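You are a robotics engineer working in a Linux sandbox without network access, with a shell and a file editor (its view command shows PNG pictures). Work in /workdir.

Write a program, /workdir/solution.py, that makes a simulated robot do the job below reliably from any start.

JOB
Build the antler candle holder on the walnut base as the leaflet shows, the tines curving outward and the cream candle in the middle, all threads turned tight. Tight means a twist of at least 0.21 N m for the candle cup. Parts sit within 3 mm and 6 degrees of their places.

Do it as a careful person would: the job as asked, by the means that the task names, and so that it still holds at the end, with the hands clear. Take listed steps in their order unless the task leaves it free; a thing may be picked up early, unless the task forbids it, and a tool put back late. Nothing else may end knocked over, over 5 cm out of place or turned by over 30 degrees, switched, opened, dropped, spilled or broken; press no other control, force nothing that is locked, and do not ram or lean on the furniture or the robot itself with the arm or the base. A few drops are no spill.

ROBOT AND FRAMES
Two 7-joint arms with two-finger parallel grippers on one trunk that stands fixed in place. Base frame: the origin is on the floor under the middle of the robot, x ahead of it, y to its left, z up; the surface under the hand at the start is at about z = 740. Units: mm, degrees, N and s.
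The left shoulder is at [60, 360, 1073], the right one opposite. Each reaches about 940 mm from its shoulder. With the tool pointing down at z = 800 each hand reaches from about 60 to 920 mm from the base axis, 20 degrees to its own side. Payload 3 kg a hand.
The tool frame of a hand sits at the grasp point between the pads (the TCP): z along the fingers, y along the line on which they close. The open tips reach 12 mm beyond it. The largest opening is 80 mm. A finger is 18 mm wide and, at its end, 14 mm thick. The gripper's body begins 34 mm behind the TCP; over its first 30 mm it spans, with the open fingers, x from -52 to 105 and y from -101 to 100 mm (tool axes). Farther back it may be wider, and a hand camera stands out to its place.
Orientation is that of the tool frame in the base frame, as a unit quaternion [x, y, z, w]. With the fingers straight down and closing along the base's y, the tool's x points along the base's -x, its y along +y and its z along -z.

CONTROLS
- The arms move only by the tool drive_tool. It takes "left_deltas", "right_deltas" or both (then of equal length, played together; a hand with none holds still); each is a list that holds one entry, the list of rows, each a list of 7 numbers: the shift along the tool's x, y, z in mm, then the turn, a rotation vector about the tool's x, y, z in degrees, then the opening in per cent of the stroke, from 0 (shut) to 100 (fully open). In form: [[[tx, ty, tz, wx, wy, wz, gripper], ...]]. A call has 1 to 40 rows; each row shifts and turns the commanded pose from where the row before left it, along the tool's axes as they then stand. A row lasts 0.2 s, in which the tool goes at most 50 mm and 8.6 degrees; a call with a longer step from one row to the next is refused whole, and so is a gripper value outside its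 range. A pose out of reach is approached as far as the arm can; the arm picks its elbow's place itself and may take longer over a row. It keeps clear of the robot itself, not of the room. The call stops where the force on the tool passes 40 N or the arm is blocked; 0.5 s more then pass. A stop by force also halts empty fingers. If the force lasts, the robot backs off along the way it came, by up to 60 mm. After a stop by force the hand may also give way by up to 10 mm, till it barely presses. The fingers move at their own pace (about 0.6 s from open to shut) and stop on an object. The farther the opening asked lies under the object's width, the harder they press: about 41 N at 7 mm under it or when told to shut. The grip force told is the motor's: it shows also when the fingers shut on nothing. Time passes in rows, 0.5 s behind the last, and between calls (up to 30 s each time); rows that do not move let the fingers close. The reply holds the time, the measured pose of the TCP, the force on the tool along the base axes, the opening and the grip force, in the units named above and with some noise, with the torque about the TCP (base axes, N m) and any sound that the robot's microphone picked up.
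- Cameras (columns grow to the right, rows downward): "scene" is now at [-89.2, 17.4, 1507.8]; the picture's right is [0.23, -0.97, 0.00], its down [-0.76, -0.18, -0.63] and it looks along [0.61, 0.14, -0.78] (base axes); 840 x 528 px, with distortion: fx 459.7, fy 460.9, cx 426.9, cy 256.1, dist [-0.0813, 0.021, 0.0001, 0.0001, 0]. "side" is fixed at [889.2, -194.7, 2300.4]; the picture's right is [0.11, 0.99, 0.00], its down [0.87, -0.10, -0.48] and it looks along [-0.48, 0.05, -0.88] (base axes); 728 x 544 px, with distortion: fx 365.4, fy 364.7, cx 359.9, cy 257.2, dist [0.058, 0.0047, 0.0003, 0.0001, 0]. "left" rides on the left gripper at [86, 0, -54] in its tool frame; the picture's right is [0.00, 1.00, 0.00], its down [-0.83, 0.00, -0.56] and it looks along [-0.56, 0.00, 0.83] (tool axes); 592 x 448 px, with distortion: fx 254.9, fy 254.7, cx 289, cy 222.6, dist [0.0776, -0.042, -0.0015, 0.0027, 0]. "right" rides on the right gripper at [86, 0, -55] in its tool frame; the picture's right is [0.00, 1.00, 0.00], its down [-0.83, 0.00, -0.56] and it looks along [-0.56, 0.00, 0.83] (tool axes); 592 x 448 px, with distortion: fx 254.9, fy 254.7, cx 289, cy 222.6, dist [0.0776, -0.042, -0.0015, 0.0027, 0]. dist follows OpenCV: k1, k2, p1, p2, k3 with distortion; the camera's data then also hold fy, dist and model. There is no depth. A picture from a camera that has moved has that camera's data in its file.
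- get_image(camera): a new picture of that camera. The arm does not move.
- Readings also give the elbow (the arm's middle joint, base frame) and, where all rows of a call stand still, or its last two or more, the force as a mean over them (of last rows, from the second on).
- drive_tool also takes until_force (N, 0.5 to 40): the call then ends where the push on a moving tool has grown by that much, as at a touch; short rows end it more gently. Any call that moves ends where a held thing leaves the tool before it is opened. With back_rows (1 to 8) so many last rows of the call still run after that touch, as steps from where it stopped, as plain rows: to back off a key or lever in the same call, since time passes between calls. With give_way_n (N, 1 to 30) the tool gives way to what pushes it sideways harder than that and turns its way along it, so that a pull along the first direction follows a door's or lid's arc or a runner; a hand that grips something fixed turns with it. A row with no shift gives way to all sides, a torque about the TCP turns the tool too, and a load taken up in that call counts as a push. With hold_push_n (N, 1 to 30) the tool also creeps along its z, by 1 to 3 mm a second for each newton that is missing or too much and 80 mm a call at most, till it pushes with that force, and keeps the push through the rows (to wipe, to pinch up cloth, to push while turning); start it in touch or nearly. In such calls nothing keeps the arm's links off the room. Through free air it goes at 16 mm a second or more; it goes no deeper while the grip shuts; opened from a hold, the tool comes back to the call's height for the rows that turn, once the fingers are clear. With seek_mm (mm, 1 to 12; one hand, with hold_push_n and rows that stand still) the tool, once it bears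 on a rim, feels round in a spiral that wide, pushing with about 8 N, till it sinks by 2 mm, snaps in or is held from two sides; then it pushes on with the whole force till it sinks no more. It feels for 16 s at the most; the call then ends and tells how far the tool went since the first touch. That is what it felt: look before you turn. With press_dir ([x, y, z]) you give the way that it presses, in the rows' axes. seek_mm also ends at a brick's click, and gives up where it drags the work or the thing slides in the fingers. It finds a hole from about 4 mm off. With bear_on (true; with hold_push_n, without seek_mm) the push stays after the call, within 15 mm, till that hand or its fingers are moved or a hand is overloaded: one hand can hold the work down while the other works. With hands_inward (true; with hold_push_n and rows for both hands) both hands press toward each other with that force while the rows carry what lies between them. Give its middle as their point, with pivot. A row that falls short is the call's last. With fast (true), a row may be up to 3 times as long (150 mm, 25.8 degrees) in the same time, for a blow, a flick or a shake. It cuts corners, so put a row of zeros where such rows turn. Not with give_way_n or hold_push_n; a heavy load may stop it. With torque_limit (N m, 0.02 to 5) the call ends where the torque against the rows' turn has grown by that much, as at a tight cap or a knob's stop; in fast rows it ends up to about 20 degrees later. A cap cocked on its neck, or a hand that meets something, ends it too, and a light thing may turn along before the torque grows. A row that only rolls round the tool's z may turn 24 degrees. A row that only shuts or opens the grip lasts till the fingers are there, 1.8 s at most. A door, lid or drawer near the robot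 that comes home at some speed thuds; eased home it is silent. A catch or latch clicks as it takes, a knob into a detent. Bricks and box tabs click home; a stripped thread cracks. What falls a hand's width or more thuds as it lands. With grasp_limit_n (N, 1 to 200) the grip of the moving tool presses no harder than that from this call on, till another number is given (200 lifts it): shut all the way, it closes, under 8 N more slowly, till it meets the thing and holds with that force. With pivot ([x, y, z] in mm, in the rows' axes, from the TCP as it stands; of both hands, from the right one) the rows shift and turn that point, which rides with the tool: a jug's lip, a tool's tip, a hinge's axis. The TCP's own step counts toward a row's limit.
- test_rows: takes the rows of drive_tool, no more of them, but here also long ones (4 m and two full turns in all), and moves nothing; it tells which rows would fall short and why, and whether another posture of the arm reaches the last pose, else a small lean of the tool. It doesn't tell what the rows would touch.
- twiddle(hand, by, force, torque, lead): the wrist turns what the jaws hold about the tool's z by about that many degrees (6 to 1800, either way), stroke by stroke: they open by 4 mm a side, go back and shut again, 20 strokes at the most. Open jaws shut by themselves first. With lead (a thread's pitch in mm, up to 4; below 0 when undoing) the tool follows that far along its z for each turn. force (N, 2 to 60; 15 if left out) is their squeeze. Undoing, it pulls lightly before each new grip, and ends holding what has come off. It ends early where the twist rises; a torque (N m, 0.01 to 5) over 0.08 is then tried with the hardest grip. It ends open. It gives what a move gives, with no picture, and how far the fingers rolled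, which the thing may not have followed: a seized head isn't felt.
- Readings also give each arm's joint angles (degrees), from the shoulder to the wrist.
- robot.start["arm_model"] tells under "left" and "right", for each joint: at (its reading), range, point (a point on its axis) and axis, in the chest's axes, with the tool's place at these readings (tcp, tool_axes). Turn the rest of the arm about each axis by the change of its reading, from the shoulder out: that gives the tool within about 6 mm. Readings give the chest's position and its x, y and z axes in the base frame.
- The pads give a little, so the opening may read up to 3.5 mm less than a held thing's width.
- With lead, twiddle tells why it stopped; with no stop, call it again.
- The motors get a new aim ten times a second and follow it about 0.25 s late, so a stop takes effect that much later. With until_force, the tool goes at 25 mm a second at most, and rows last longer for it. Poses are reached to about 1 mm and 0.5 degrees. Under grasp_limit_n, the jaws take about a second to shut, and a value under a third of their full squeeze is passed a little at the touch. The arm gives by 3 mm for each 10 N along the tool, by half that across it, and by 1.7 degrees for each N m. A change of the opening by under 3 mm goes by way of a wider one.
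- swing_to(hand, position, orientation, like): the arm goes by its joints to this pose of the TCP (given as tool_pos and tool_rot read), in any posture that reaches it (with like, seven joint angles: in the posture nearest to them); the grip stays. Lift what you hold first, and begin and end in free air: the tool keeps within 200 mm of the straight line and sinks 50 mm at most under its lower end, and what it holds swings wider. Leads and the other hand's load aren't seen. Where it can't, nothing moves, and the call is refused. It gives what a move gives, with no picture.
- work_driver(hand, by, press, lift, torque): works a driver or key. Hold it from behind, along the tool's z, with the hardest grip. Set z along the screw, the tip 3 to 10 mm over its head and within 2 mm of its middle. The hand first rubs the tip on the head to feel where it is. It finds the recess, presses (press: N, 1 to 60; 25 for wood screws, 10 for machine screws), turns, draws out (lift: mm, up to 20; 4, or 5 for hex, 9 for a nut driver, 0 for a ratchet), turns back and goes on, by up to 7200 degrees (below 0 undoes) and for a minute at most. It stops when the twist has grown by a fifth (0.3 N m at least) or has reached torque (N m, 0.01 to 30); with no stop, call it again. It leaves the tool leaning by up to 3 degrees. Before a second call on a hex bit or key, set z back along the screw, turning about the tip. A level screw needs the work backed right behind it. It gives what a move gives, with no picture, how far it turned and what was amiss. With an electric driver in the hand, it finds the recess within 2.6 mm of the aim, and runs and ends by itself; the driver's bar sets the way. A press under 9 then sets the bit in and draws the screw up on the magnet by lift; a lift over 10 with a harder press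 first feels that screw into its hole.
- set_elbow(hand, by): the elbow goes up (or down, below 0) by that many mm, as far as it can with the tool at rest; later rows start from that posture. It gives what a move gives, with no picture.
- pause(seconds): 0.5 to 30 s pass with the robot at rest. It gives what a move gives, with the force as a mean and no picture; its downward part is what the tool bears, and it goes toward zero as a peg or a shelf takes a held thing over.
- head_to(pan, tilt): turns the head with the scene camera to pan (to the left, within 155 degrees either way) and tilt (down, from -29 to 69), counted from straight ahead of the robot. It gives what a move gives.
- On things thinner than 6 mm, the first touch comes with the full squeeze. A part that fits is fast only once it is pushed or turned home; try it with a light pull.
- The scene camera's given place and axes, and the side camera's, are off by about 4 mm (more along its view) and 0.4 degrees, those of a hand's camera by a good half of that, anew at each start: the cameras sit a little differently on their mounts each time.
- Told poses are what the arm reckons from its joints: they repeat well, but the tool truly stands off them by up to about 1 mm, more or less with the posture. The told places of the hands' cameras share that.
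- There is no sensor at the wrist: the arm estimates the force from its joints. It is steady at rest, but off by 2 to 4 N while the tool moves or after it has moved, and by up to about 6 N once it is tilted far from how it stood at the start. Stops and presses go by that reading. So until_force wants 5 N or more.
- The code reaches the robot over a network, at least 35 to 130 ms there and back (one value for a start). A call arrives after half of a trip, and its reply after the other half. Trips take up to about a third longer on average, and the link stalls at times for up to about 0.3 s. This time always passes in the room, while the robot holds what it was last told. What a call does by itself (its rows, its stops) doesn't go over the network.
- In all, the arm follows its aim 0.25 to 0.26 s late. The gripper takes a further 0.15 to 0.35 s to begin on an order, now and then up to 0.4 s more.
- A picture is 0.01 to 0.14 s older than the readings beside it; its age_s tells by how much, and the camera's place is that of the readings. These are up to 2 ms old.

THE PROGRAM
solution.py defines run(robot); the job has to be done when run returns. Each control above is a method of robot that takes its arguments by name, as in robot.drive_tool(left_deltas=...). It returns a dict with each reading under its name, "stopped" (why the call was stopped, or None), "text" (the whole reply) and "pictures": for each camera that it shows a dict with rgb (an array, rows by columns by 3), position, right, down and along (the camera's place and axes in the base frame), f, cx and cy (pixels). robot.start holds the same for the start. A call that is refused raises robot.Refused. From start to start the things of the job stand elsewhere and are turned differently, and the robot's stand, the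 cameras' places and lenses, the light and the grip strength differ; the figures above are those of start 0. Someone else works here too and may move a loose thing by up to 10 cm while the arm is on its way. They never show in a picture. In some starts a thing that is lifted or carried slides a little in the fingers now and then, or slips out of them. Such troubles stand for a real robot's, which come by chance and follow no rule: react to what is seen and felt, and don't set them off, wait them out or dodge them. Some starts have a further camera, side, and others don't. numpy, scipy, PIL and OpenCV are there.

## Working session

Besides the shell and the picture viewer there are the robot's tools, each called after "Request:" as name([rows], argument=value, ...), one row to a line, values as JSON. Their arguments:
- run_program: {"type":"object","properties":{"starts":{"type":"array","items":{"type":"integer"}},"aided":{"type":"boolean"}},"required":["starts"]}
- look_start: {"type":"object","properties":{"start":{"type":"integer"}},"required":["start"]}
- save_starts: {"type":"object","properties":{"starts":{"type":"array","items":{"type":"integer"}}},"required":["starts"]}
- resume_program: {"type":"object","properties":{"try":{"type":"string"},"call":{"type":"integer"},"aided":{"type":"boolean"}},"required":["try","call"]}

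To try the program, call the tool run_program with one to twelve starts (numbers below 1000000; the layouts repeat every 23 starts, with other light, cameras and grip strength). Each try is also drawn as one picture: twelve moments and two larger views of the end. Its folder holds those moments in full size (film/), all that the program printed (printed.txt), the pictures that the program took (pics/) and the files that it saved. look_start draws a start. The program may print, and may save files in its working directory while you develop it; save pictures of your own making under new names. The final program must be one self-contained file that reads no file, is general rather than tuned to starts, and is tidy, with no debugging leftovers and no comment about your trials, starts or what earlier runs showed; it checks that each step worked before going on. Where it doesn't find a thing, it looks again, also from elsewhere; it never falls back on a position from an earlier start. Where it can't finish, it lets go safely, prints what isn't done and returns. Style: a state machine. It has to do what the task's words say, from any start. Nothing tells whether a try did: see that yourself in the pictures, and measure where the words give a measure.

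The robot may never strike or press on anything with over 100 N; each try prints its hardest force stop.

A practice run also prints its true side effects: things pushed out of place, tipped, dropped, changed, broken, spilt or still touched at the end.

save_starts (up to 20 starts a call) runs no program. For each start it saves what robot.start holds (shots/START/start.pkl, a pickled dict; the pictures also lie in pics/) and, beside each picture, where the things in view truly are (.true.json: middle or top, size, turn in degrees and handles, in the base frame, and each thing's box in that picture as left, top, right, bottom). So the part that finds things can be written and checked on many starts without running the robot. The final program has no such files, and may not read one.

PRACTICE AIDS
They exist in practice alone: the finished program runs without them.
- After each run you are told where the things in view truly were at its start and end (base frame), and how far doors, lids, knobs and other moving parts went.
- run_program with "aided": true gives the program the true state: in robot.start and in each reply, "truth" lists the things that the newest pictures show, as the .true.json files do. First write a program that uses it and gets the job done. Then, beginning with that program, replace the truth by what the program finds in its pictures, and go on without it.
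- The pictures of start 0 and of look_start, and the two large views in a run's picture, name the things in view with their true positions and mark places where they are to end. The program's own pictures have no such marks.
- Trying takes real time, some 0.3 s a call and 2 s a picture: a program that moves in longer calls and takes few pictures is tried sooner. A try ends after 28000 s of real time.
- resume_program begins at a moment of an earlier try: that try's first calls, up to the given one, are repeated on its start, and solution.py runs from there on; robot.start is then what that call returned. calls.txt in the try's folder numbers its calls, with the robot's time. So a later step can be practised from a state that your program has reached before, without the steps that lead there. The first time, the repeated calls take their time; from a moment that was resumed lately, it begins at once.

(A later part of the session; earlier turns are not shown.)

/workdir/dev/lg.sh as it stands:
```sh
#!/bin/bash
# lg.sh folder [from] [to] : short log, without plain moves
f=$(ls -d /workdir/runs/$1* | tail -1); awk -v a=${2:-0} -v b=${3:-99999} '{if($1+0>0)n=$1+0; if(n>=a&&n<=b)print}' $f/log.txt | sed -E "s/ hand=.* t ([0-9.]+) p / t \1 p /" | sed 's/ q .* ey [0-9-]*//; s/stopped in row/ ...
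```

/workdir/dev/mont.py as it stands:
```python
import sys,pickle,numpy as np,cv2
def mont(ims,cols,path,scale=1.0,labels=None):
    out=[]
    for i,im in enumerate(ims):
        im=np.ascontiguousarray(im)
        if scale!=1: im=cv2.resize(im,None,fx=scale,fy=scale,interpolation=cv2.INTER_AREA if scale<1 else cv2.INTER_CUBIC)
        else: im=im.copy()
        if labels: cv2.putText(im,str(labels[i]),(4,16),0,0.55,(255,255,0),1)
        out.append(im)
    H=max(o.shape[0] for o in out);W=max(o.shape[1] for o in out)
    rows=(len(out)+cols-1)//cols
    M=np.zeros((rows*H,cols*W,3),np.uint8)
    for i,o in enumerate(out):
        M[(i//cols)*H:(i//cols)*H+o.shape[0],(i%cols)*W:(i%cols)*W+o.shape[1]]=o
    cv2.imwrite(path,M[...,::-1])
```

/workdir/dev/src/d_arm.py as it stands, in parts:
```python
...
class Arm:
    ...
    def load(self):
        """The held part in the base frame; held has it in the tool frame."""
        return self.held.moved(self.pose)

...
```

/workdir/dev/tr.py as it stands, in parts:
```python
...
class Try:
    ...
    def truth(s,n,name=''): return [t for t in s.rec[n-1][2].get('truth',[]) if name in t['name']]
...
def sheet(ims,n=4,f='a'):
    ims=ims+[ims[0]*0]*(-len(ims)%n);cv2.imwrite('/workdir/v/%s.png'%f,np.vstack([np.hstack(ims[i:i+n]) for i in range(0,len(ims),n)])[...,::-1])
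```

```bash
cd /workdir; cat dev/src/c_vision.py; cat dev/tr.py
```

```text
# ----------------------------------------------------------------------------- pictures

CAMERA_MOUNT = np.array([[0, -0.8267, -0.5627, 85.65], [1, 0, 0, 0],
                         [0, -0.5627, 0.8267, -54.7], [0, 0, 0, 1]])
FINGER = [np.vstack([box((-9, 9), (0, 14.2), (-7, 8.4)), box((-4, 4), (0, 14.2), (12,))]),
          np.vstack([box((-9, 9), (8, 15.5), (-7,)), box((-9, 9), (17, 26.5), (-23,))]),
          box((-10, 10), (12, 26.5), (-34, -23))]
PALM = box((-18, 18), (-100, 100), (-40, -35))
# Edges of a finger that its camera sees: two ends and the way to the brighter side.
FINGER_EDGES = [((9, 9.2, -5), (9, 9.2, 1), Y), ((9, 9.2, 1), (9, 9.2, 6.5), Y),
                ((9, 14.2, -5), (9, 14.2, 6.5), -Y),
                ((9, 1, 8.9), (9, 7.5, 8.9), Z), ((-9, 1.5, -5.7), (-9, 7, -5.7), -Z)]
# Ranges of log(R/G) and log(B/G), counted from the colour of the table.
COLOURS = {"table": ((-0.2, 0.07), (-0.25, 0.1)), "bone": ((0.1, 0.32), (-0.48, 0.13)),
           "cream": ((0.1, 0.26), (-0.2, 0.1)), "wood": ((0.24, 0.6), (-0.42, 0.12)),
           "brass": ((0.12, 2.0), (-4, -0.45)), "red": ((0.6, 4), (-0.42, 0.5))}
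TABLE_TINT, RACK_TINT = (-1, 0.095), (0.218, 0.31)
EDGE_WEIGHTS, DEEPEST_YELLOW = np.array([3.0, 1.0, 0.7]), -0.75


class View:
    """A picture without lens distortion, with its camera's pose (x right, y down, z ahead)."""

    def __init__(self, picture):
        self.pose = np.eye(4)
        self.pose[:3] = np.stack([picture[k] for k in ("right", "down", "along", "position")], 1)
        self.lens = np.array([[picture["f"], 0, picture["cx"]],
                              [0, picture.get("fy", picture["f"]), picture["cy"]], [0, 0, 1.0]])
        rgb = np.asarray(picture["rgb"], np.float32)
        maps = cv2.initUndistortRectifyMap(self.lens, np.array(picture.get("dist", [0.0] * 5)),
                                           None, self.lens, rgb.shape[1::-1], cv2.CV_32FC1)
        self.rgb = cv2.remap(rgb, *maps, cv2.INTER_CUBIC, borderMode=cv2.BORDER_REPLICATE)
        self.open = cv2.remap(np.ones(rgb.shape[:2], np.uint8), *maps, cv2.INTER_NEAREST)
        red, green, blue = np.log(cv2.GaussianBlur(self.rgb, (0, 0), 0.7).clip(0) + 4).T
        self.tone = np.ascontiguousarray(np.array([red - green, blue - green, green]).T)
        self.colours = {}
        self.tool = self.opening = None

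    def project(self, points):
        seen = apply(inv(self.pose), points)
        return (seen / np.maximum(seen[..., 2:], 1.0)) @ self.lens[:2].T

    @staticmethod
    def read(image, pixels):
        """The image's values at any array of pixels; nought outside it."""
        flat = np.clip(pixels, -99, 9999).reshape(-1, 2).astype(np.float32)
        rows = np.pad(flat, ((0, 512 - len(flat) % 512), (0, 0))).reshape(-1, 512, 2)
        values = cv2.remap(image, rows, None, cv2.INTER_LINEAR).reshape(-1, *image.shape[2:])
        return values[:len(flat)].reshape(pixels.shape[:-1] + image.shape[2:])

    def colour(self, name):
        """How well each pixel matches a colour, from 0 to 1."""
        if name not in self.colours:
            (a0, a1), (b0, b1) = COLOURS[name]
            a, b = self.tone[..., 0], self.tone[..., 1]
            inside = np.minimum.reduce([a - a0, a1 - a, (b - b0) / 2, (b1 - b) / 2])
            self.colours[name] = np.clip(0.5 + inside / 0.06, 0, 1)
            if name == "bone":
                self.colours[name][self.expanse(a > 0.25, *RACK_TINT)] = 0
        return self.colours[name]

    def expanse(self, mask, least_tint, most_tint):
        """The large connected areas within a mask that have a certain tint."""
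        tint = cv2.GaussianBlur(self.tone[..., 0] + self.tone[..., 1] / 2, (0, 0), 1.0)
        labels, _ = ndimage.label(mask & (tint > least_tint) & (tint < most_tint))
        return (labels > 0) & (np.bincount(labels.ravel())[labels] > 1800)

    def bare_table(self):
        """The mask of the open table, without the patches that are seen through hollow things."""
        return self.expanse(self.colour("table") * self.open > 0.6, *TABLE_TINT).astype(np.uint8)

    def shows_table(self, points):
        return self.read(self.bare_table, self.project(points)) > 0

    def open_past(self, pieces):
        """The mask of the pixels that these convex bodies do not cover."""
        covered = np.zeros_like(self.open)
        for corners in pieces:
            hull = cv2.convexHull(np.clip(self.project(corners), -9999, 9999).astype(np.float32))
            cv2.fillConvexPoly(covered, np.round(hull).astype(np.int32), 1)
        return self.open & ~cv2.dilate(covered, np.ones((5, 5), np.uint8))

    def open_to(self, point, things):
        """The mask of the pixels not covered by those things that are nearer than a point."""
        eye = origin(self.pose)
        return self.open_past([piece for thing in things
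                               if norm(thing.heart - point) < 200 + thing.kind.radius
                               for piece in thing.pieces_before(point, eye)])


def hand_pieces(opening):
    return [PALM] + [(piece + opening / 2 * Y) * (1, side, 1) for piece in FINGER for side in (1, -1)]


def mount_error(views, opening):
    """How far a hand's camera sits off its nominal mount, judged by where it sees the fingers."""
    view, light = views[0], np.mean([v.rgb.mean(2) for v in views], 0)
    light = cv2.GaussianBlur(np.sqrt(light.clip(0)), (0, 0), 0.7)
    points, brighter = [], []
    for (a, b, way), side in itertools.product(FINGER_EDGES, (1, -1)):
        points.extend((np.linspace(a, b, 6) + opening / 2 * Y) * (1, side, 1))
        brighter.extend([way * (1, side, 1)] * 6)
    tool = view.pose @ inv(CAMERA_MOUNT)
    best = np.zeros(3)
    for step, count, across in ((0.8, 12, 0.9), (0.25, 6, 0.5), (0.06, 6, 0.5)):
        tries = best + box(*[step * np.arange(-count, count + 1)] * 3)
        bright, dark = (view.read(light, view.project(apply(
            tool, np.add(points, np.multiply(brighter, s)) - tries[:, None]))) for s in (across, -across))
        best = tries[np.argmax((bright - dark).mean(1))]
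    return best


# ----------------------------------------------------------------------------- fitting

def outline(thing, view, step=2.5):
    """Points on a thing's silhouette: yields (colour, points, outward normals in the picture)."""
    hulls = []
    for (colour, _), corners in zip(thing.kind.pieces, thing.pieces):
        pixels = view.project(corners)
        order = cv2.convexHull(pixels.astype(np.float32), returnPoints=False).ravel()
        order = np.r_[order, order[0]]
        sides = np.diff(pixels[order], axis=0)
        normals = unit(sides)[:, ::-1] * (1, -1)
        hulls.append((colour, corners[order], np.r_[0, np.cumsum(norm(sides, axis=1))], normals,
                      np.sum(normals * pixels[order[1:]], 1)))
    for colour, corners, way, normals, _ in hulls:
        count = int(np.clip(way[-1] / step, 4, 150))
        at = np.interp((np.arange(count) + 0.5) / count * way[-1], way, np.arange(len(way)))
        side = np.minimum(at.astype(int), len(normals) - 1)
        points = corners[side] + (at - side)[:, None] * (corners[side + 1] - corners[side])
        beyond = view.project(points) + 0.7 * normals[side]
        free = np.all([(beyond @ n.T > d).any(1) for c, _, _, n, d in hulls if c == colour], 0)
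        free &= (points - origin(thing.pose)) @ thing.axis > thing.sunk
        yield colour, points[free], normals[side][free]


def mark_lines(thing, view):
    """Points on the marks that face the camera, in the form that outline gives."""
    for centre, radius, side in thing.kind.marks:
        if side * unit(origin(view.pose) - apply(thing.pose, centre)) @ thing.axis > 0.25:
            points = apply(thing.pose, ring(radius, 0) + centre)
            pixels = view.project(points)
            along = unit(np.roll(pixels, -1, 0) - np.roll(pixels, 1, 0))
            yield "mark", points, along[:, ::-1] * (-side, side)


def find_edges(thing, view, mask, reach):
    """For each visible point of the model's lines, how far off the edge is in the picture.

    Returns the points, their normals, the offsets in pixels, how clear each edge is (0 to 1) and
    which of the points are on marks.
    """
    steps = np.arange(-reach - 2, reach + 2.01, 0.5)
    at = steps[4:-4]
    found = []
    for colour, points, normals in itertools.chain(outline(thing, view), mark_lines(thing, view)):
        line = view.project(points)[:, None] + steps[:, None] * normals[:, None]
        seen = view.read(mask, line[:, abs(steps) <= 1.5]).all(1)
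        line = line[seen]
        tone = view.read(view.tone, line).clip((-np.inf, DEEPEST_YELLOW, -np.inf))
        change = tone[:, 6:-2] - tone[:, 2:-6]
        if colour == "mark":
            light = np.exp(tone[..., 2] + tone[..., 0])
            strength = 2 * (light[:, 6:-2] - light[:, 2:-6]).clip(0) / light.mean(1, keepdims=True)
        else:
            match = view.read(view.colour(colour), line)
            strength = (norm(change * EDGE_WEIGHTS, axis=2) * (0.2 + 0.8 * match[:, :-8])
                        * (1 - 0.75 * match[:, 8:]))
        peak = np.argmax(strength * (1 - 0.4 * (at / reach) ** 2), 1)
        top = strength[np.arange(len(peak)), peak]
        crest = (strength - 0.6 * top[:, None]).clip(0) * (abs(at - at[peak, None]) < 1.6) + 1e-9
        found.append((points[seen], normals[seen], crest @ at / crest.sum(1), np.minimum(top / 0.3, 1),
                      np.full(len(top), colour == "mark")))
    return [np.concatenate(column) for column in zip(*found)]


def fit(thing, views, leeway, others=(), frame=None, reach=5.0, slack=1.5):
    """Moves a thing till its lines lie on the edges in the views; returns the share that do.

    leeway is how far it may plausibly be off along and about the axes of frame (the base's axes
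    at its heart if left out). Views after the first may each be off by slack pixels or so.
    """
    frame = shift(thing.heart) if frame is None else frame
    rest = inv(frame) @ thing.pose
    masks = [view.open_to(thing.heart, [o for o in others if o is not thing]) for view in views]
    stiffness = 1 / np.maximum(np.r_[leeway, 0, 0, [slack] * (2 * len(views) - 2)], 1e-3) ** 2
    moved = np.zeros(len(stiffness))
    for span in (reach, reach, max(3.0, reach // 2), 3.0, 2.0, 2.0, 2.0):
        system, pull = np.diag(stiffness), -stiffness * moved
        agreed, marks = [], []
        centre = origin(frame) + frame[:3, :3] @ moved[:3]
        for i, (view, mask) in enumerate(zip(views, masks)):
            slip = slice(6 + 2 * i, 8 + 2 * i)
            view.lens[:2, 2] += moved[slip]
            points, normals, offsets, clear, on_mark = find_edges(thing, view, mask, span)
            view.lens[:2, 2] -= moved[slip]
            pixels = view.project(points)
            slope = np.stack([np.sum((view.project(points + 0.1 * axis) - pixels) * normals, 1)
                              for axis in frame[:3, :3].T], 1) * 10
            rows = np.zeros((len(points), len(moved)))
            rows[:, :3], rows[:, slip] = slope, normals
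            rows[:, 3:6] = np.radians(np.cross((points - centre) @ frame[:3, :3], slope))
            weight = clear / (1 + (offsets / (0.4 * span)) ** 2) ** 2
            system += rows.T * weight @ rows
            pull += rows.T @ (weight * offsets)
            agreed.extend((abs(offsets) < np.maximum(1.0, 0.7 * norm(slope, axis=1))) * clear)
            marks.extend(on_mark)
        moved += np.linalg.solve(system, pull)
        thing.pose = frame @ shift(moved[:3]) @ turn(moved[3:6]) @ rest
    share = sum(agreed) / max(len(agreed), 20)
    return min(share, np.mean(agreed, where=marks) + 0.2) if sum(marks) >= 20 else share


def best_fit(guesses, *arguments, doubt=0.0, **options):
    """Fits several guesses of a thing, the likeliest first; returns the best (agreement, thing).

    Any but the first has to agree better by doubt.
    """
    return max(((fit(thing, *arguments, **options) - 0.02 * rank - doubt * (rank > 0), thing)
                for rank, thing in enumerate(guesses)), key=lambda pair: pair[0])


def likeness(thing, views, masks, offsets=np.zeros((1, 3))):
    """For each offset, how well the colours bear out a thing's silhouette and how much is in view."""
    total = count = shown = 0
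    for view, mask in zip(views, masks):
        lines = [line[1:] for line in outline(thing, view, 4.0) if line[0] == thing.kind.colour]
        points, normals = (np.concatenate(column) for column in zip(*lines))
        slide = view.project(thing.heart + offsets) - view.project(thing.heart)
        pixels = view.project(points) + slide[:, None]
        scale = view.lens[0, 0] / apply(inv(view.pose), thing.heart)[2]
        margin = normals * max(2.0, 2.5 * scale, 0.05 * (thing.kind.radius - 30) * scale)
        inner, outer = pixels - margin, pixels + 1.4 * margin
        own, table = view.colour(thing.kind.colour), view.colour("table")
        seen = view.read(mask, inner) * view.read(mask, outer)
        score = view.read(own, inner) * (1 - 0.8 * view.read(own, outer)) - view.read(table, inner)
        total, count, shown = total + (seen * score).sum(1), count + seen.sum(1), max(shown, len(points))
    return total / np.maximum(count, 0.5 * shown + 1), count / (shown + 1)


def locate(thing, views, leeway, others, radius=9.0):
    """Finds a thing again near where it was; returns the confidence, a half if it is hidden."""
    masks = [view.open_to(thing.heart, others) for view in views]
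    if likeness(thing, views, masks)[1][0] < 0.3:
        return 0.5
    steps = np.arange(-radius, radius + 0.1, 1.5)
    offsets = box(steps, steps, (0,))
    scores, _ = likeness(thing, views, masks, offsets)
    thing.pose = shift(offsets[np.argmax(scores - 0.01 * norm(offsets, axis=1))]) @ thing.pose
    return (fit(thing, views, leeway, others) + likeness(thing, views, masks)[0][0]) / 2


def best_views(point, views, others, count=4):
    """The nearest views in which a point is not hidden."""
    showing = (view for view in sorted(views, key=lambda v: norm(origin(v.pose) - point))
               if view.read(view.open, view.project(point))
               and view.read(view.open_to(point, others), view.project(point)))
    return list(itertools.islice(showing, count))


def search(rests, views, places, allowed, others, leeway):
    """Looks for a part in any of its resting poses at the allowed places of a grid.

    Returns (confidence, thing) for each likely spot, the best first.
    """
    kind = rests[0].kind
    hearts = places * (1, 1, 0) + rests[0].heart[2] * Z
    taller = [piece for other in others for piece in other.pieces if piece[:, 2].max() > hearts[0, 0, 2]]
    seen = own = table = 0
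    for view in views:
        pixels = view.project(hearts)
        match = view.open * view.colour(kind.colour)
        seen += view.read(np.maximum(match, view.open_past(taller)), pixels)
        own += view.read(match, pixels)
        table += view.read(view.open * view.colour("table"), pixels)
    seeds = allowed & (own > 0.4 * seen) & (table < 0.25 * seen)
    if kind.colour == "wood":
        seeds = (ndimage.uniform_filter(seeds * 1.0, 33) > 0.4) & ndimage.minimum_filter(table < 0.4 * seen, 27)
    labels, count = ndimage.label(ndimage.uniform_filter(seeds * 1.0, 3) > 0.7)
    found = []
    for label in range(1, count + 1):
        spots = hearts[labels == label]
        centre = spots[np.argmin(norm(spots - spots.mean(0), axis=1))]
        near = best_views(centre, views, others)
        if len(spots) < 3 or not near:
            continue
        masks = [view.open_to(centre, others) for view in near]
        offsets = spots - centre
        if len(spots) > 400:
            offsets = np.unique(np.round(offsets / 6), axis=0) * 6
        guesses = []
        for rest in rests:
            thing = rest.moved(shift(centre * (1, 1, 0)))
            scores, _ = likeness(thing, near[:3], masks, offsets)
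            guesses.append((scores.max(), thing.moved(shift(offsets[scores.argmax()]))))
        guesses.sort(key=lambda guess: -guess[0])
        for score, thing in guesses[:8 if kind is TINE else 2]:
            if score > max(0.2, 0.6 * guesses[0][0]):
                edges = fit(thing, near, leeway, others)
                found.append(((edges + likeness(thing, near, masks)[0][0]) / 2, thing))
    return sorted(found, key=lambda find: -find[0])
# offline access to a recorded try
import os;os.environ['OMP_NUM_THREADS']=os.environ['OPENBLAS_NUM_THREADS']='1'
from core import *
import core
_s=open('/workdir/dev/t_full.py').read();exec(_s[:_s.index('def spy')])
class R0:
    class Refused(Exception):pass
    def __init__(s,st):s.start=st
class Try:
    def __init__(s,name):
        s.f=sorted(glob.glob('/workdir/runs/'+name))[-1];s.start,s.rec=pickle.load(open(s.f+'/rec.pkl','rb'));s.snaps=pickle.load(open(s.f+'/snaps.pkl','rb'))
        P=sorted([f for f in glob.glob(s.f+'/pics/*.png') if '/000_' not in f],key=lambda f:int(os.path.basename(f).split('_')[0]))
        N=[i+1 for i,r in enumerate(s.rec) if r[0]=='get_image'];s.pics=dict(zip(N[::-1],P[::-1]))
    def reading(s,n): return {**s.start,**([{}]+[r for a,k,r in s.rec[:n] if a!='get_image'])[-1]}
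    def job(s,n):
        j=Job(R0(s.reading(n)));K=[k for k in s.snaps if k<=n];unsnap(j,pickle.loads(pickle.dumps(s.snaps[max(K) if K else min(s.snaps)])));return j
    def view(s,n,j=None):
        j=j or s.job(n-1);h=s.rec[n-1][1]['camera'];a=getattr(j,h);r0=a.reading;a.reading=s.reading(n);j.robot.get_image=lambda camera:{'pictures':{h:loadpic(s.pics[n])}};v=a.look();a.reading=r0;return v
    def truth(s,n,name=''): return [t for t in s.rec[n-1][2].get('truth',[]) if name in t['name']]
    def next_pic(s,n): return min(k for k in s.pics if k>n)
def why(ob,p,op):
    c=apply(p,hand_corners(round(op)));st,b,r,_,_,L=ob.arm.posture(p)
    own=apply(inv(p),ob.points);D=np.array([norm(own-own.clip(l,h),axis=1) for l,h in hand_boxes(op)]);i,k=np.unravel_index(D.argmin(),D.shape)
    return 'st %.0f bend %.0f roll %.0f | z %.1f body %.0f wall %.0f limbwall %.0f limb %.0f box%d %.0f %s'%(st,b,r,c[:,2].min()-740,c[-72:,2].min()-740,(ob.walls-c[:,:2]).min(),((ob.walls-L[:,:2]).min(1)-LIMB_RADII).min(),(ob.tree.query(L)[0]-LIMB_RADII).min(),i,D.min(),ob.points[k].round())
def sheet(ims,n=4,f='a'):
    ims=ims+[ims[0]*0]*(-len(ims)%n);cv2.imwrite('/workdir/v/%s.png'%f,np.vstack([np.hstack(ims[i:i+n]) for i in range(0,len(ims),n)])[...,::-1])
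```

```bash
cd /workdir; dev/lg.sh 021_start60 700 730 all
```

```text
700 l 4 t 1330.4 p [602.8 159.1 869.9] F [-1 1 -1] w 26.6 0
701 pic left
 fit base 0.97 at [647.6 127.8 778. ] moved [0.2 1.2 0. ] turn [0. 0. 0.]
 best tine #0 0.80 moved [-0.8 -2. -0.4] turn [0.2 -0.1 0.9]
== choose left 3 red candle call 701 real 2544
 chose red candle [669.6 369.4 790. ] left MOUNT lean 0 open 37 skew 0 h 60
== pick left 3 red candle call 701 real 2544
702 l 5 t 1332.8 p [523.2 158.6 869.9] F [-1 0 -2] w 26.6 0
703 l swi 0 t 1337.1 p [590.1 369.4 859.7] F [-2 0 0] w 26.6 0
704 l 5 t 1338.7 p [669.7 369.3 859.8] F [-1 0 0] w 26.6 0
705 l 1 t 1339.9 p [669.5 369.4 859.6] F [-1 1 0] w 37.5 0
706 pic left
 locate red candle 0.92 at [670.5 368.5 790. ] moved [0.9 -0.8 -0. ] turn [-0. -0. -3.3]
707 l 4 t 1341.4 p [669.8 368.4 849.1] F [-1 2 1] w 37.5 0
708 l 9 until_for=9.0 t 1343.8 p [670.9 368.7 804.9] F [0 1 0] w 37.5 0
709 l 1 grasp_lim=200 t 1345.0 p [670.9 368.7 804.9] F [0 1 0] w 21.0 36
710 l 8 t 1347.2 p [671. 368.8 860. ] F [-1 1 -2] w 19.9 36
== mount left 3 red candle call 710 real 2567
711 l 5 t 1349.9 p [670.9 368.8 934. ] F [-1 1 -2] w 19.9 36
712 l swi 0 t 1354.0 p [642.2 -62.6 933.6] F [-2 1 -1] w 19.9 36
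713 l 5 t 1355.6 p [642.1 8.3 933.1] F [0 1 -1] w 19.9 36
714 pic left
 best red candle #0 0.66 moved [-0.4 0.2 -1.3] turn [0.8 0.1 -0. ]
 fit base 0.58 at [644.7 126. 778. ] moved [-2.9 -1.8 -0. ] turn [0. -0. 0.3]
 fit base 0.58 at [644.4 126. 778. ] moved [-3.1 -1.8 -0. ] turn [0. 0. -3.5]
 fit base 0.60 at [644.9 125.9 778. ] moved [-2.6 -1.9 -0. ] turn [0. -0. 3.9]
715 l 4 t 1357.2 p [640.6 2.9 927.1] F [-2 -2 22] w 19.6 36
!! Setback('an arm fell short of its goal')
== recover left 3 red candle call 715 real 2587
== set_down left 3 red candle call 715 real 2587
716 l 5 t 1359.4 p [640.5 -59. 915.2] F [-2 11 6] w 19.3 36
!! Setback('an arm fell short of its goal')
== recover left 3 red candle call 716 real 2596
== set_down left 3 red candle call 716 real 2596
717 l swi 0 t 1361.4 p [575.6 -69.2 924.3] F [-5 7 14] w 0.0 28 stopped (left hand): force passed its limit at 48 N (the readings are from after the s
!! Setback('the red candle slipped out of the fingers')
== recover left 3 red candle call 717 real 2606
== choose left 3 red candle call 717 real 2606
== survey left 3 red candle call 717 real 2606
718 l swi 0 t 1366.1 p [440.1 371.9 999.9] F [-1 2 0] w 0.0 28 heard: thud
719 r swi 0 t 1368.0 p [498.4 -287.4 1035.1] F [0 -2 1] w 40.3 0
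720 r 1 t 1369.2 p [498.8 -288.2 1034.9] F [-1 0 1] w 80.1 0
721 l swi 0 t 1371.8 p [498.3 132.1 1034.9] F [0 1 2] w 0.0 28
722 l 1 t 1374.2 p [498.3 132.1 1034.9] F [0 1 1] w 80.1 0
723 pic left
724 pic right
725 l 9 t 1376.8 p [728.6 131.6 1035. ] F [-2 2 0] w 80.1 0
725 r 9 t 1376.8 p [748.8 -288.8 1034.3] F [1 1 0] w 80.1 0
726 pic left
727 pic right
728 l 9 t 1379.4 p [748.7 372.4 1035.2] F [-2 2 0] w 80.1 0
728 r 9 t 1379.4 p [719.3 -78.6 1035.4] F [1 1 1] w 80.1 0
729 pic left
730 pic right
```

```bash
cd /workdir/dev; cat core.py | head -40; cat > /tmp/a1.py <<'E'
import sys;sys.path.insert(0,'/workdir/dev')
from tr import *
T=Try('021_start60')
ims=[]
for n in (701,706,714):
    ims.append(cv2.imread(T.pics[n])[...,::-1])
    for t in T.truth(n): print(n,t['name'],t.get('middle') or t.get('top'),t.get('turn'))
sheet(ims,2)
E
python /tmp/a1.py | cut -c1-120 | tail -22
```

```text
# loads the program's sources for offline work
import sys,glob,pickle,json,time;sys.path.insert(0,'/workdir/dev')
for _f in sorted(glob.glob('/workdir/dev/src/*.py')): exec(compile(open(_f).read(),_f,'exec'))
from geo import loadpic,start,truth,gain
from mont import mont
np.set_printoptions(suppress=True,precision=2,linewidth=170)
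def table_tone0(views):
    t=np.vstack([v.read(v.tone,px)[v.read(v.open,px)>0] for v in views for px in [v.project(grid(np.arange(300,820,8.),np.arange(-300,500,8.),TABLE))]])[:,:2]
    m=np.median(t[t[:,0]<np.percentile(t[:,0],30)],0)
    for i in range(5): m=np.median(t[norm(t-m,axis=1)<.08],0)
    return m
def prep(pics,s,h,widths=None,calpics=None):
    d=start(s);v0=View(d['pictures'][h]);bias=origin(v0.pose@inv(CAMERA_MOUNT))-d[h+'_tool_pos']
    V=[View(p) for p in pics];C=[View(p) for p in calpics] if calpics else V[:8]
    e=mount_error(C,80);m=table_tone0(C)
    for i,v in enumerate(V):
        v.tool=shift(-bias)@v.pose@inv(CAMERA_MOUNT);v.pose=v.tool@shift(e)@CAMERA_MOUNT
        v.open=v.open_past([apply(v.tool,p) for p in hand_pieces(widths[i] if widths else 80)]);v.tone[...,:2]-=m
    return V
def survey_views(s,run='006'):
    S=pickle.load(open(f'/workdir/runs/{run}_start{s}/survey.pkl','rb'))
    return [v for h in('left','right') for v in prep([p for a,p,r in S if a==h],s,h)]
def zoom(v,things,c=None,half=45,N=320,edges=True,others=(),g=1.7):
    c=things[0].heart if c is None else np.array(c,float);px=v.project(c);r=half*v.lens[0,0]/apply(inv(v.pose),c)[2];k=N/2/r
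    M=np.array([[-k,0,N/2+k*px[0]],[0,-k,N/2+k*px[1]]]);im=gain(cv2.warpAffine(v.rgb*(.6+.4*v.open[...,None]),M,(N,N),flags=cv2.INTER_CUBIC),g)
    for t in things:
        P,n,o,cl,_=find_edges(t,v,v.open_to(t.heart,[x for x in others if x is not t]),2.)
        for p,nn,oo,c_ in zip(v.project(P),n,o,cl):
            q=M@np.r_[p,1];e=M@np.r_[p+nn*oo,1]
            if edges: cv2.line(im,tuple(q.round().astype(int)),tuple(e.round().astype(int)),(255,0,255),1)
            cv2.circle(im,tuple(q.round().astype(int)),1,(0,255,255) if c_>.6 else (60,60,255),-1)
    return im
706 antler tine None None
706 antler tine None None
706 antler tine None None
706 antler tine None None
706 candle cup None None
706 candle cup None None
714 walnut base None None
714 knobbly antler crown None None
714 antler sleeve None None
714 drip pan None None
714 candle None None
714 antler sleeve None None
714 drip pan None None
714 candle None None
714 antler sleeve None None
714 drip pan None None
714 candle None None
714 antler tine None None
714 antler tine None None
714 antler tine None None
714 antler tine None None
714 candle cup None None
```

View /workdir/v/a.png

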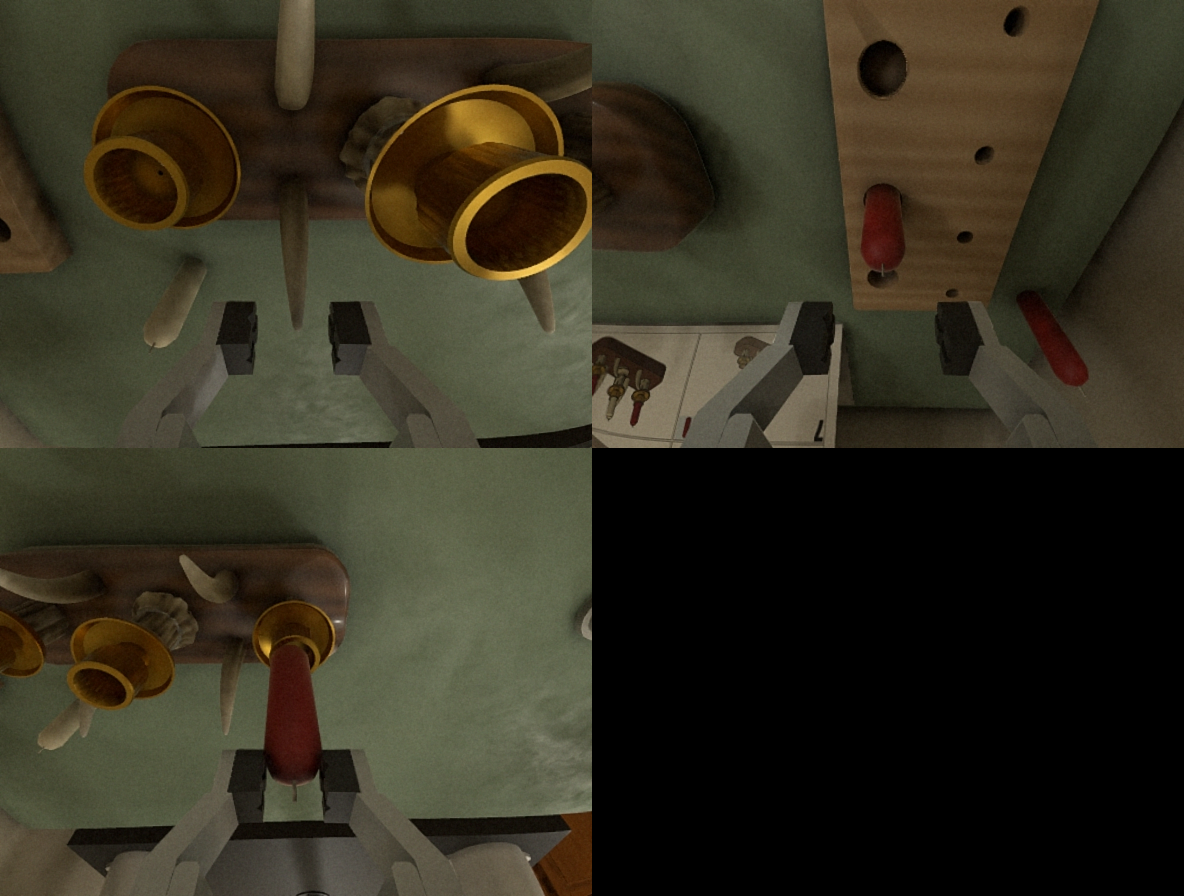

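```bash
cd /workdir/dev; cat > /tmp/a1.py <<'E'
import sys;sys.path.insert(0,'/workdir/dev')
from tr import *
T=Try('021_start60')
for t in T.truth(714): print({k:v for k,v in t.items() if k not in('box',)})
for n in range(712,719):
    r=T.rec[n-1][2]
    if T.rec[n-1][0]=='get_image':continue
    print(n,T.rec[n-1][0],{k:v for k,v in T.rec[n-1][1].items()})
    print({k:r[k] for k in r if k.startswith('left') or k in('stopped',)}, r.get('text','')[:200])
E
python /tmp/a1.py | cut -c1-700; ls ../runs/021_start60 ../runs/021_start60/film
```

```text
{'name': 'walnut base', 'centre': [647.0, 107.0, 797.0], 'size': [290.0, 95.0, 113.0], 'yaw': -93.0, 'tilt': 0, 'foot_top_z': [740.0, 853.0]}
{'name': 'knobbly antler crown', 'centre': [647.0, 107.0, 793.0], 'size': [48.0, 46.0, 26.0], 'yaw': 71.0, 'tilt': 0, 'foot_top_z': [780.0, 806.0]}
{'name': 'antler sleeve', 'centre': [651.0, 206.0, 797.0], 'size': [31.0, 29.0, 34.0], 'yaw': -130.0, 'tilt': 0, 'foot_top_z': [780.0, 814.0]}
{'name': 'drip pan', 'centre': [647.0, 107.0, 845.0], 'size': [56.0, 56.0, 11.0], 'yaw': 73.0, 'tilt': 0, 'foot_top_z': [840.0, 851.0]}
{'name': 'candle', 'centre': [645.0, 9.0, 891.0], 'size': [22.0, 22.0, 77.0], 'yaw': -81.0, 'tilt': 1, 'foot_top_z': [852.0, 930.0]}
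{'name': 'antler sleeve', 'centre': [647.0, 107.0, 823.0], 'size': [31.0, 29.0, 34.0], 'yaw': 106.0, 'tilt': 0, 'foot_top_z': [806.0, 840.0]}
{'name': 'drip pan', 'centre': [652.0, 206.0, 819.0], 'size': [56.0, 56.0, 11.0], 'yaw': 23.0, 'tilt': 0, 'foot_top_z': [814.0, 825.0]}
{'name': 'candle', 'centre': [541.0, 247.0, 778.0], 'size': [22.0, 22.0, 77.0], 'yaw': 125.0, 'tilt': 0, 'foot_top_z': [740.0, 817.0]}
{'name': 'antler sleeve', 'centre': [642.0, 7.0, 797.0], 'size': [31.0, 29.0, 34.0], 'yaw': 176.0, 'tilt': 0, 'foot_top_z': [780.0, 814.0]}
{'name': 'drip pan', 'centre': [642.0, 7.0, 819.0], 'size': [56.0, 56.0, 11.0], 'yaw': 88.0, 'tilt': 0, 'foot_top_z': [814.0, 825.0]}
{'name': 'candle', 'centre': [788.0, 506.0, 778.0], 'size': [22.0, 22.0, 77.0], 'yaw': -84.0, 'tilt': 0, 'foot_top_z': [740.0, 817.0]}
{'name': 'antler tine', 'centre': [605.0, 58.0, 809.0], 'size': [18.0, 41.0, 93.0], 'yaw': 88.0, 'tilt': 0, 'foot_top_z': [762.0, 855.0]}
{'name': 'antler tine', 'centre': [683.0, 55.0, 809.0], 'size': [18.0, 41.0, 93.0], 'yaw': -91.0, 'tilt': 0, 'foot_top_z': [762.0, 855.0]}
{'name': 'antler tine', 'centre': [610.0, 158.0, 809.0], 'size': [18.0, 41.0, 93.0], 'yaw': 89.0, 'tilt': 0, 'foot_top_z': [762.0, 855.0]}
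{'name': 'antler tine', 'centre': [688.0, 155.0, 809.0], 'size': [18.0, 41.0, 93.0], 'yaw': -93.0, 'tilt': 0, 'foot_top_z': [762.0, 855.0]}
{'name': 'candle cup', 'centre': [651.0, 207.0, 833.0], 'size': [30.0, 30.0, 32.0], 'yaw': 3.0, 'tilt': 0, 'foot_top_z': [817.0, 849.0]}
712 swing_to {'hand': 'left', 'position': [642.0684000500254, -62.06736634695175, 933.406549671844], 'like': [32.81253460078415, 38.3162216072542, 4.0379222129214565, 83.11856272981002, -2.84871783462859, 58.78224863761433, -146.15867849513967], 'orientation': [0.999497375010293, -0.031683277088855814, -0.0010798823192181095, -3.397971521287041e-05]}
{'stopped': None, 'left_tool_pos': [642.2, -62.6, 933.6], 'left_tool_rot': [1.0, -0.031, 0.0, 0.0], 'left_contact_force': [-1.6, 0.7, -0.7], 'left_torque': [-0.13, -0.17, 0.07], 'left_gripper_width': 19.9, 'left_gripper_force': 36.2, 'left_joint angles': [33.5, 38.3, 3.2, 83.1, -2.3, 58.7, -146.3], 'left_elbow': [275.1, 212.0, 1269.9]} t: 1354.0
left_tool_pos: [642.2, -62.6, 933.6]
left_tool_rot: [1.0, -0.031, 0.0, 0.0]
left_contact_force: [-1.6, 0.7, -0.7]
left_torque: [-0.13, -0.17, 0.07]
left_gripper_width: 19.9
left_gripper_forc
713 drive_tool {'left_deltas': [[[-0.1443303951281223, -2.2691658951654787, 0.0020990461620158385, 8.046034338583944e-07, -0.0012037044917119805, 0.0007782324253071392, 0.0], [-1.0775264602635843, -16.937270188721868, 0.015690366614308005, 5.489183809442091e-06, -0.008984572974891823, 0.005808805890993421, 0.0], [-2.0138913627916963, -31.605172428366032, 0.02959719882403533, 7.80722567180837e-06, -0.01676544274231546, 0.010839379303119089, 0.0], [-1.082440642033248, -16.936956378901645, 0.016179666127186465, 2.8785753489064296e-06, -0.008984574190583553, 0.005808805890995413, 0.0], [-0.14524925539740252, -2.2691071777440754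, 0.0021905368218995136, 3.164637089257363e-07, -0.001203704719025802
{'stopped': None, 'left_tool_pos': [642.1, 8.3, 933.1], 'left_tool_rot': [1.0, -0.03, 0.0, 0.0], 'left_contact_force': [0.0, 1.2, -0.6], 'left_torque': [-0.25, -0.07, -0.01], 'left_gripper_width': 19.9, 'left_gripper_force': 35.5, 'left_joint angles': [28.4, 31.2, 3.2, 95.1, -2.1, 53.8, -151.1], 'left_elbow': [263.9, 245.1, 1301.3], "left joints allow a turn about the tool's z of": [80.0, -300.0]} t: 1355.6
left_tool_pos: [642.1, 8.3, 933.1]
left_tool_rot: [1.0, -0.03, 0.0, 0.0]
left_contact_force: [0.0, 1.2, -0.6]
left_torque: [-0.25, -0.07, -0.01]
left_gripper_width: 19.9
left_gripper_force: 
715 drive_tool {'left_deltas': [[[-0.1538267629814527, 0.12897749973603112, 1.176261639627569, 1.2169025149639024e-05, -0.0021940730742814273, 0.007132520409921372, 0.0], [-1.1477225279261347, 0.9628459325585155, 8.779780159074107, 8.220303444001846e-05, -0.016376830535833033, 0.05323785675574057, 0.0], [-1.1443178060743548, 0.9639233836527268, 8.780106343420584, 6.69860449994279e-05, -0.016376899847286096, 0.05323785675574039, 0.0], [-0.15285322209012975, 0.1292848609185242, 1.1763548064002407, 7.818513155995793e-06, -0.0021940928903106953, 0.0071325204099215965, 0.0]]]}
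{'stopped': None, 'left_tool_pos': [640.6, 2.9, 927.1], 'left_tool_rot': [0.999, -0.031, 0.007, 0.002], 'left_contact_force': [-1.6, -1.7, 21.8], 'left_torque': [-0.03, -0.12, 0.12], 'left_gripper_width': 19.6, 'left_gripper_force': 36.2, 'left_joint angles': [28.7, 31.6, 3.4, 95.7, -2.5, 52.0, -150.5], 'left_elbow': [264.0, 243.0, 1299.1], "left joints allow a turn about the tool's z of": [80.0, -300.0]} t: 1357.2
left_tool_pos: [640.6, 2.9, 927.1]
left_tool_rot: [0.999, -0.031, 0.007, 0.002]
left_contact_force: [-1.6, -1.7, 21.8]
left_torque: [-0.03, -0.12, 0.12]
left_gripper_width: 19.6
left_gripper
716 drive_tool {'left_deltas': [[[0.1405858102386901, 2.264189995183429, 0.010059685662326956, 1.890404601347537e-17, -7.833664768588936e-17, -1.732660653595311e-16, 0.0], [1.0493467732677573, 16.900144200027462, 0.07508651600016947, 1.890404601347537e-17, -7.833664768588936e-17, -1.732660653595311e-16, 0.0], [1.9581077362969381, 31.536098404871495, 0.14011334633823935, 1.890404601347537e-17, -7.833664768588936e-17, -1.732660653595311e-16, 0.0], [1.0493467732677573, 16.90014420002746, 0.07508651600028315, 1.890404601347537e-17, -7.833664768588936e-17, -1.732660653595311e-16, 0.0], [0.1405858102386901, 2.264189995183436, 0.010059685662326956, 1.890404601347537e-17, -7.833664768588936e-17, -1.
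{'stopped': None, 'left_tool_pos': [640.5, -59.0, 915.2], 'left_tool_rot': [1.0, -0.031, 0.0, -0.007], 'left_contact_force': [-1.7, 11.0, 5.6], 'left_torque': [0.03, -0.01, 0.02], 'left_gripper_width': 19.3, 'left_gripper_force': 35.8, 'left_joint angles': [32.5, 39.4, 4.5, 84.1, -4.1, 57.2, -145.3], 'left_elbow': [279.0, 213.0, 1265.0], "left joints allow a turn about the tool's z of": [70.0, -290.0]} t: 1359.4
left_tool_pos: [640.5, -59.0, 915.2]
left_tool_rot: [1.0, -0.031, 0.0, -0.007]
left_contact_force: [-1.7, 11.0, 5.6]
left_torque: [0.03, -0.01, 0.02]
left_gripper_width: 19.3
left_gripper_fo
717 swing_to {'hand': 'left', 'position': [399.5928324919095, -40.000000000000064, 849.9065000433176], 'like': [43.267838432782796, 17.729351029295145, 6.088967091915, 132.53248001402878, -3.519582412826238, 29.972239457698066, -127.87029859497139], 'orientation': [0.9999994165651004, -6.206324154862067e-17, -0.0010802173201898567, -6.712143864768554e-20]}
{'stopped': 'stopped (left hand): the force on the tool passed its limit at 48 N (the readings are from after the stop); the commanded pose is now the measured one', 'left_tool_pos': [575.6, -69.2, 924.3], 'left_tool_rot': [1.0, -0.013, 0.015, 0.007], 'left_contact_force': [-4.7, 6.7, 13.5], 'left_torque': [-0.02, -0.6, 0.02], 'left_gripper_width': 0.0, 'left_gripper_force': 28.3, 'left_joint angles': [33.8, 30.0, 6.8, 99.4, -5.0, 49.2, -138.6], 'left_elbow': [243.9, 225.1, 1306.0]} t: 1361.4
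left_tool_pos: [575.6, -69.2, 924.3]
left_tool_rot: [1.0, -0.013, 0.015, 0.007]
left_contact_force: [-4.7, 6.7, 13.5]
left_torque: [-0.02, -0.6, 0.02]
left_gripper_width: 0.0
left_gripper_fo
718 swing_to {'hand': 'left', 'position': [440.0, 371.75, 1000.0], 'like': [0.24810790523011647, -23.921049652581615, -2.0757811230006524, 154.67276031437297, -1.1093473499084636, 49.250463201220754, -0.9190246833896689], 'orientation': [0.0, 1.0, 0.0, 6.123233995736766e-17]}
{'stopped': None, 'left_tool_pos': [440.1, 371.9, 999.9], 'left_tool_rot': [0.001, 1.0, 0.002, 0.003], 'left_contact_force': [-0.8, 1.7, 0.3], 'left_torque': [-0.27, -0.08, 0.02], 'left_gripper_width': 0.0, 'left_gripper_force': 28.1, 'left_joint angles': [0.1, -24.0, -2.0, 154.8, -1.3, 48.9, -1.0], 'left_elbow': [6.9, 363.0, 1395.1]} t: 1366.1
left_tool_pos: [440.1, 371.9, 999.9]
left_tool_rot: [0.001, 1.0, 0.002, 0.003]
left_contact_force: [-0.8, 1.7, 0.3]
left_torque: [-0.27, -0.08, 0.02]
left_gripper_width: 0.0
left_gripper_for
../runs/021_start60:
calls.txt
film
film.png
log.txt
pics
printed.txt
rec.pkl
snaps.pkl
solution.py

../runs/021_start60/film:
00_0s.png
01_54s.png
02_108s.png
03_156s.png
04_257s.png
05_362s.png
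06_552s.png
07_758s.png
08_945s.png
09_1113s.png
10_1383s.png
11_1546s.png
```

```bash
cd /workdir/dev; cat p2.py | head -40; cat > /tmp/a1.py <<'E'
import sys;sys.path.insert(0,'/workdir/dev')
import pickle,glob,re,collections
C=collections.Counter()
for f in sorted(glob.glob('/workdir/runs/0[12][0-9]_start*/rec.pkl')):
    st,rec=pickle.load(open(f,'rb'))
    for a,k,r in rec:
        if not isinstance(r,dict):continue
        t=r.get('text','')
        for line in t.split('\n'):
            if re.match(r'(t|left_|right_|chest|head|left joints|right joints)',line):continue
            C[(a,re.sub(r'-?[0-9.]+','#',line)[:230])]+=1
for k,v in C.most_common(40):print(v,k)
E
python /tmp/a1.py
```

```text
from tr import *
for s in sys.argv[1:]:
    T=Try(s);o=[]
    for n,S in sorted(T.snaps.items()):
        if S['state']=='MOUNT' and S['arms'][0][3]:
            try: a=T.next_pic(n)
            except ValueError: continue
            if any(n<k<a for k in T.snaps): o.append('%s:lost'%S['arms'][0][3][0]);continue
            j=T.job(n);j.left.reading=T.reading(a);t=j.left.load;C=(t.kind.corners.min(0)+t.kind.corners.max(0))/2
            X_=T.truth(a,t.kind.name.split()[-1])
            if not X_: continue
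            x=min(X_,key=lambda x:norm(t.heart-x['centre']));d=x['centre']-apply(t.pose,C)
            if norm(d)<40:o.append('%s%s%s'%(t.kind.name[:2],d.round().astype(int),'t%d'%x['tilt'] if x.get('tilt',0)>2 else ''))
    print(s,*o)
1369 ('drive_tool', 'stops so far: #, the hardest at # N')
779 ('drive_tool', "stopped in row # (left hand): the force on the tool changed by as much as was asked; the commanded pose now lies on the row's line, as far along as the tool got")
375 ('swing_to', 'stops so far: #, the hardest at # N')
144 ('drive_tool', 'stopped in row # (left hand): the torque grew by the amount asked; the commanded pose is now the measured one')
131 ('drive_tool', 'stops so far: #')
43 ('drive_tool', "stopped in row # (right hand): the force on the tool changed by as much as was asked; the commanded pose now lies on the row's line, as far along as the tool got")
32 ('pause', 'stops so far: #, the hardest at # N')
15 ('drive_tool', 'hardest press of base, trunk or arm so far: # N')
10 ('swing_to', 'stopped (left hand): the held thing left the tool; the commanded pose is now the measured one')
9 ('drive_tool', 'stopped in row # (left hand): the held thing left the tool; the commanded pose is now the measured one')
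9 ('drive_tool', 'stopped in row # (left hand): the force on the tool passed its limit at # N (the readings are from after the stop); the commanded pose is now the measured one')
4 ('swing_to', 'heard: thud')
3 ('drive_tool', 'stopped in row # (left hand): the arm was blocked; the commanded pose is now the measured one')
3 ('drive_tool', 'stopped in row # (left hand): the arm was blocked (forearm on something outside); the commanded pose is now the measured one')
2 ('drive_tool', 'stopped in row # (right hand): the force on the tool passed its limit at # N (the readings are from after the stop); the commanded pose is now the measured one')
2 ('swing_to', 'stopped (right hand): the held thing left the tool; the commanded pose is now the measured one')
2 ('swing_to', 'stopped (left hand): the force on the tool passed its limit at # N (the readings are from after the stop); the commanded pose is now the measured one')
2 ('drive_tool', 'stopped in row # (right hand): the held thing left the tool; the commanded pose is now the measured one')
1 ('drive_tool', 'left hand out of reach, approached as far as the arm can: row # (row #: joint #, # at its end (# is at the shoulder); short by # mm and # degrees)')
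1 ('drive_tool', 'heard: thud, thud')
```

```bash
cd /workdir/dev; python p2.py $(ls ../runs | grep '^021_start') | sed 's/  */ /g; s/\[ /[/g' | cut -c1-420
```

```text
021_start47 cr[0 0 0] sl[1 1 0] sl[-1 0 0] sl[-1 0 0] pa[0 0 0] pa[0 0 1] pa[1 0 1] cu[0 1 0] ti[2 1 -1]t3 ti[0 0 -2] ti[0 0 -1] ti[0 1 -1] ti[0 0 -2] re[-1 1 1] re[0 0 0] cr[-3 0 0]
021_start50 cr[0 1 0] sl[1 1 0] sl[0 0 0] sl[-1 1 0] pa[0 1 0] pa[0 1 0] pa[-1 1 0] cu[0 0 0] ti[1 -1 -1] ti[0 1 -1] ti[0 0 -1] ti[1 0 0] ti[-1 0 -1] re[0 1 0] re[-1 1 0] cr[1 0 0]
021_start52 cr[0 0 0] sl[0 0 0] sl[0 0 0] sl[0 -1 -1] pa[-1 0 1] pa[0 1 0] pa[1 0 0] cu[1 0 0] ti[0 0 -1] ti[0 0 -2] ti[0 1 -1] ti[0 0 -5]t3 ti[-1 0 -2] re[1 0 0] re[-1 -1 0] cr[-2 0 0]
021_start54 cr[-1 1 0] sl[0 1 0] sl[-1 1 0] sl[-1 1 0] pa[0 1 0] pa[0 0 0] pa[-1 0 1] cu[-1 1 0] ti[-1 0 -1] ti[1 1 -2] ti[0 0 -1] ti[-1 0 -1] re[0 1 0] re[-1 1 0] cr[0 3 0]
021_start55 cr[0 0 0] sl[0 1 0] sl[0 0 0] sl[-1 -1 0] pa[0 0 0] pa[-1 0 0] pa[-1 -1 -1] cu[0 0 0] ti[-4 0 -2] ti[-2 0 -3] ti[0 0 -4] ti[-1 0 -2] ti[-2 0 -2] re[0 0 0] re[-3 -1 0] cr[-4 0 -1]
021_start57 cr[1 0 0] sl[0 0 0] sl[0 0 0] sl[0 -1 0] pa[0 -1 0] pa[0 0 0] pa[0 0 0] cu[0 0 0] ti[0 -1 -3] ti[0 1 0] ti[-1 -1 -2] ti[-1 1 -1] re[0 0 0] re[-1 0 0] cr[-2 0 0]
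021_start58 cr[0 0 -1] sl[-1 -1 0] sl[-1 0 0] sl[0 -1 0] pa[1 0 -1] pa[0 0 0] pa[-1 0 1]
021_start60 cr[0 0 -1] sl[1 1 0] sl[0 0 0] sl[1 1 0] pa[1 2 -8] pa[0 1 0] pa[-1 0 0] cu[0 0 0] ti[0 1 -6] ti[0 1 -2] ti[-1 1 -2] ti[-1 1 -5]t3 ti[1 1 -3] ti[0 0 -4] re[2 1 -21]
021_start61 cr[1 0 1] sl[0 0 1] sl[-1 0 0] sl[1 0 1] pa[1 0 1] pa[1 0 1] pa[1 0 0] cu[0 0 1] ti[-1 -1 -1] ti[1 1 -1] ti[0 -2 -1] ti[1 0 -2] re[1 0 1] re[0 0 0] cr[0 2 1]
021_start64 cr[1 1 1] sl[1 0 0] sl[1 1 0] sl[1 0 0] pa[1 0 1] pa[0 1 0] pa[0 0 1] cu[1 0 0] ti[-1 0 0] ti[0 2 -1] ti[0 -1 0] ti[0 2 -1] re[1 0 0] re[0 2 0] cr[1 3 0]
021_start65 cr[0 0 0] sl[0 -1 0] sl[0 0 0] sl[1 0 0] pa[1 1 -1] pa[0 0 1] pa[1 0 0] cu[-1 0 0] ti[2 0 0] ti[0 1 -1] ti[1 0 0] ti[0 1 -1] re[-6 0 5] re[1 0 0] cr[-1 0 0]
021_start66 cr[1 3 1] sl[0 0 0] sl[-1 3 0] sl[-1 2 0] pa[0 3 0] pa[0 2 0] pa[1 1 0] cu[-1 3 0] ti[-1 0 -4] ti[0 2 -2] ti[0 1 -2] ti[0 0 -2] ti[0 1 -1] re[1 3 1] re[1 2 0] cr[1 6 1]
```

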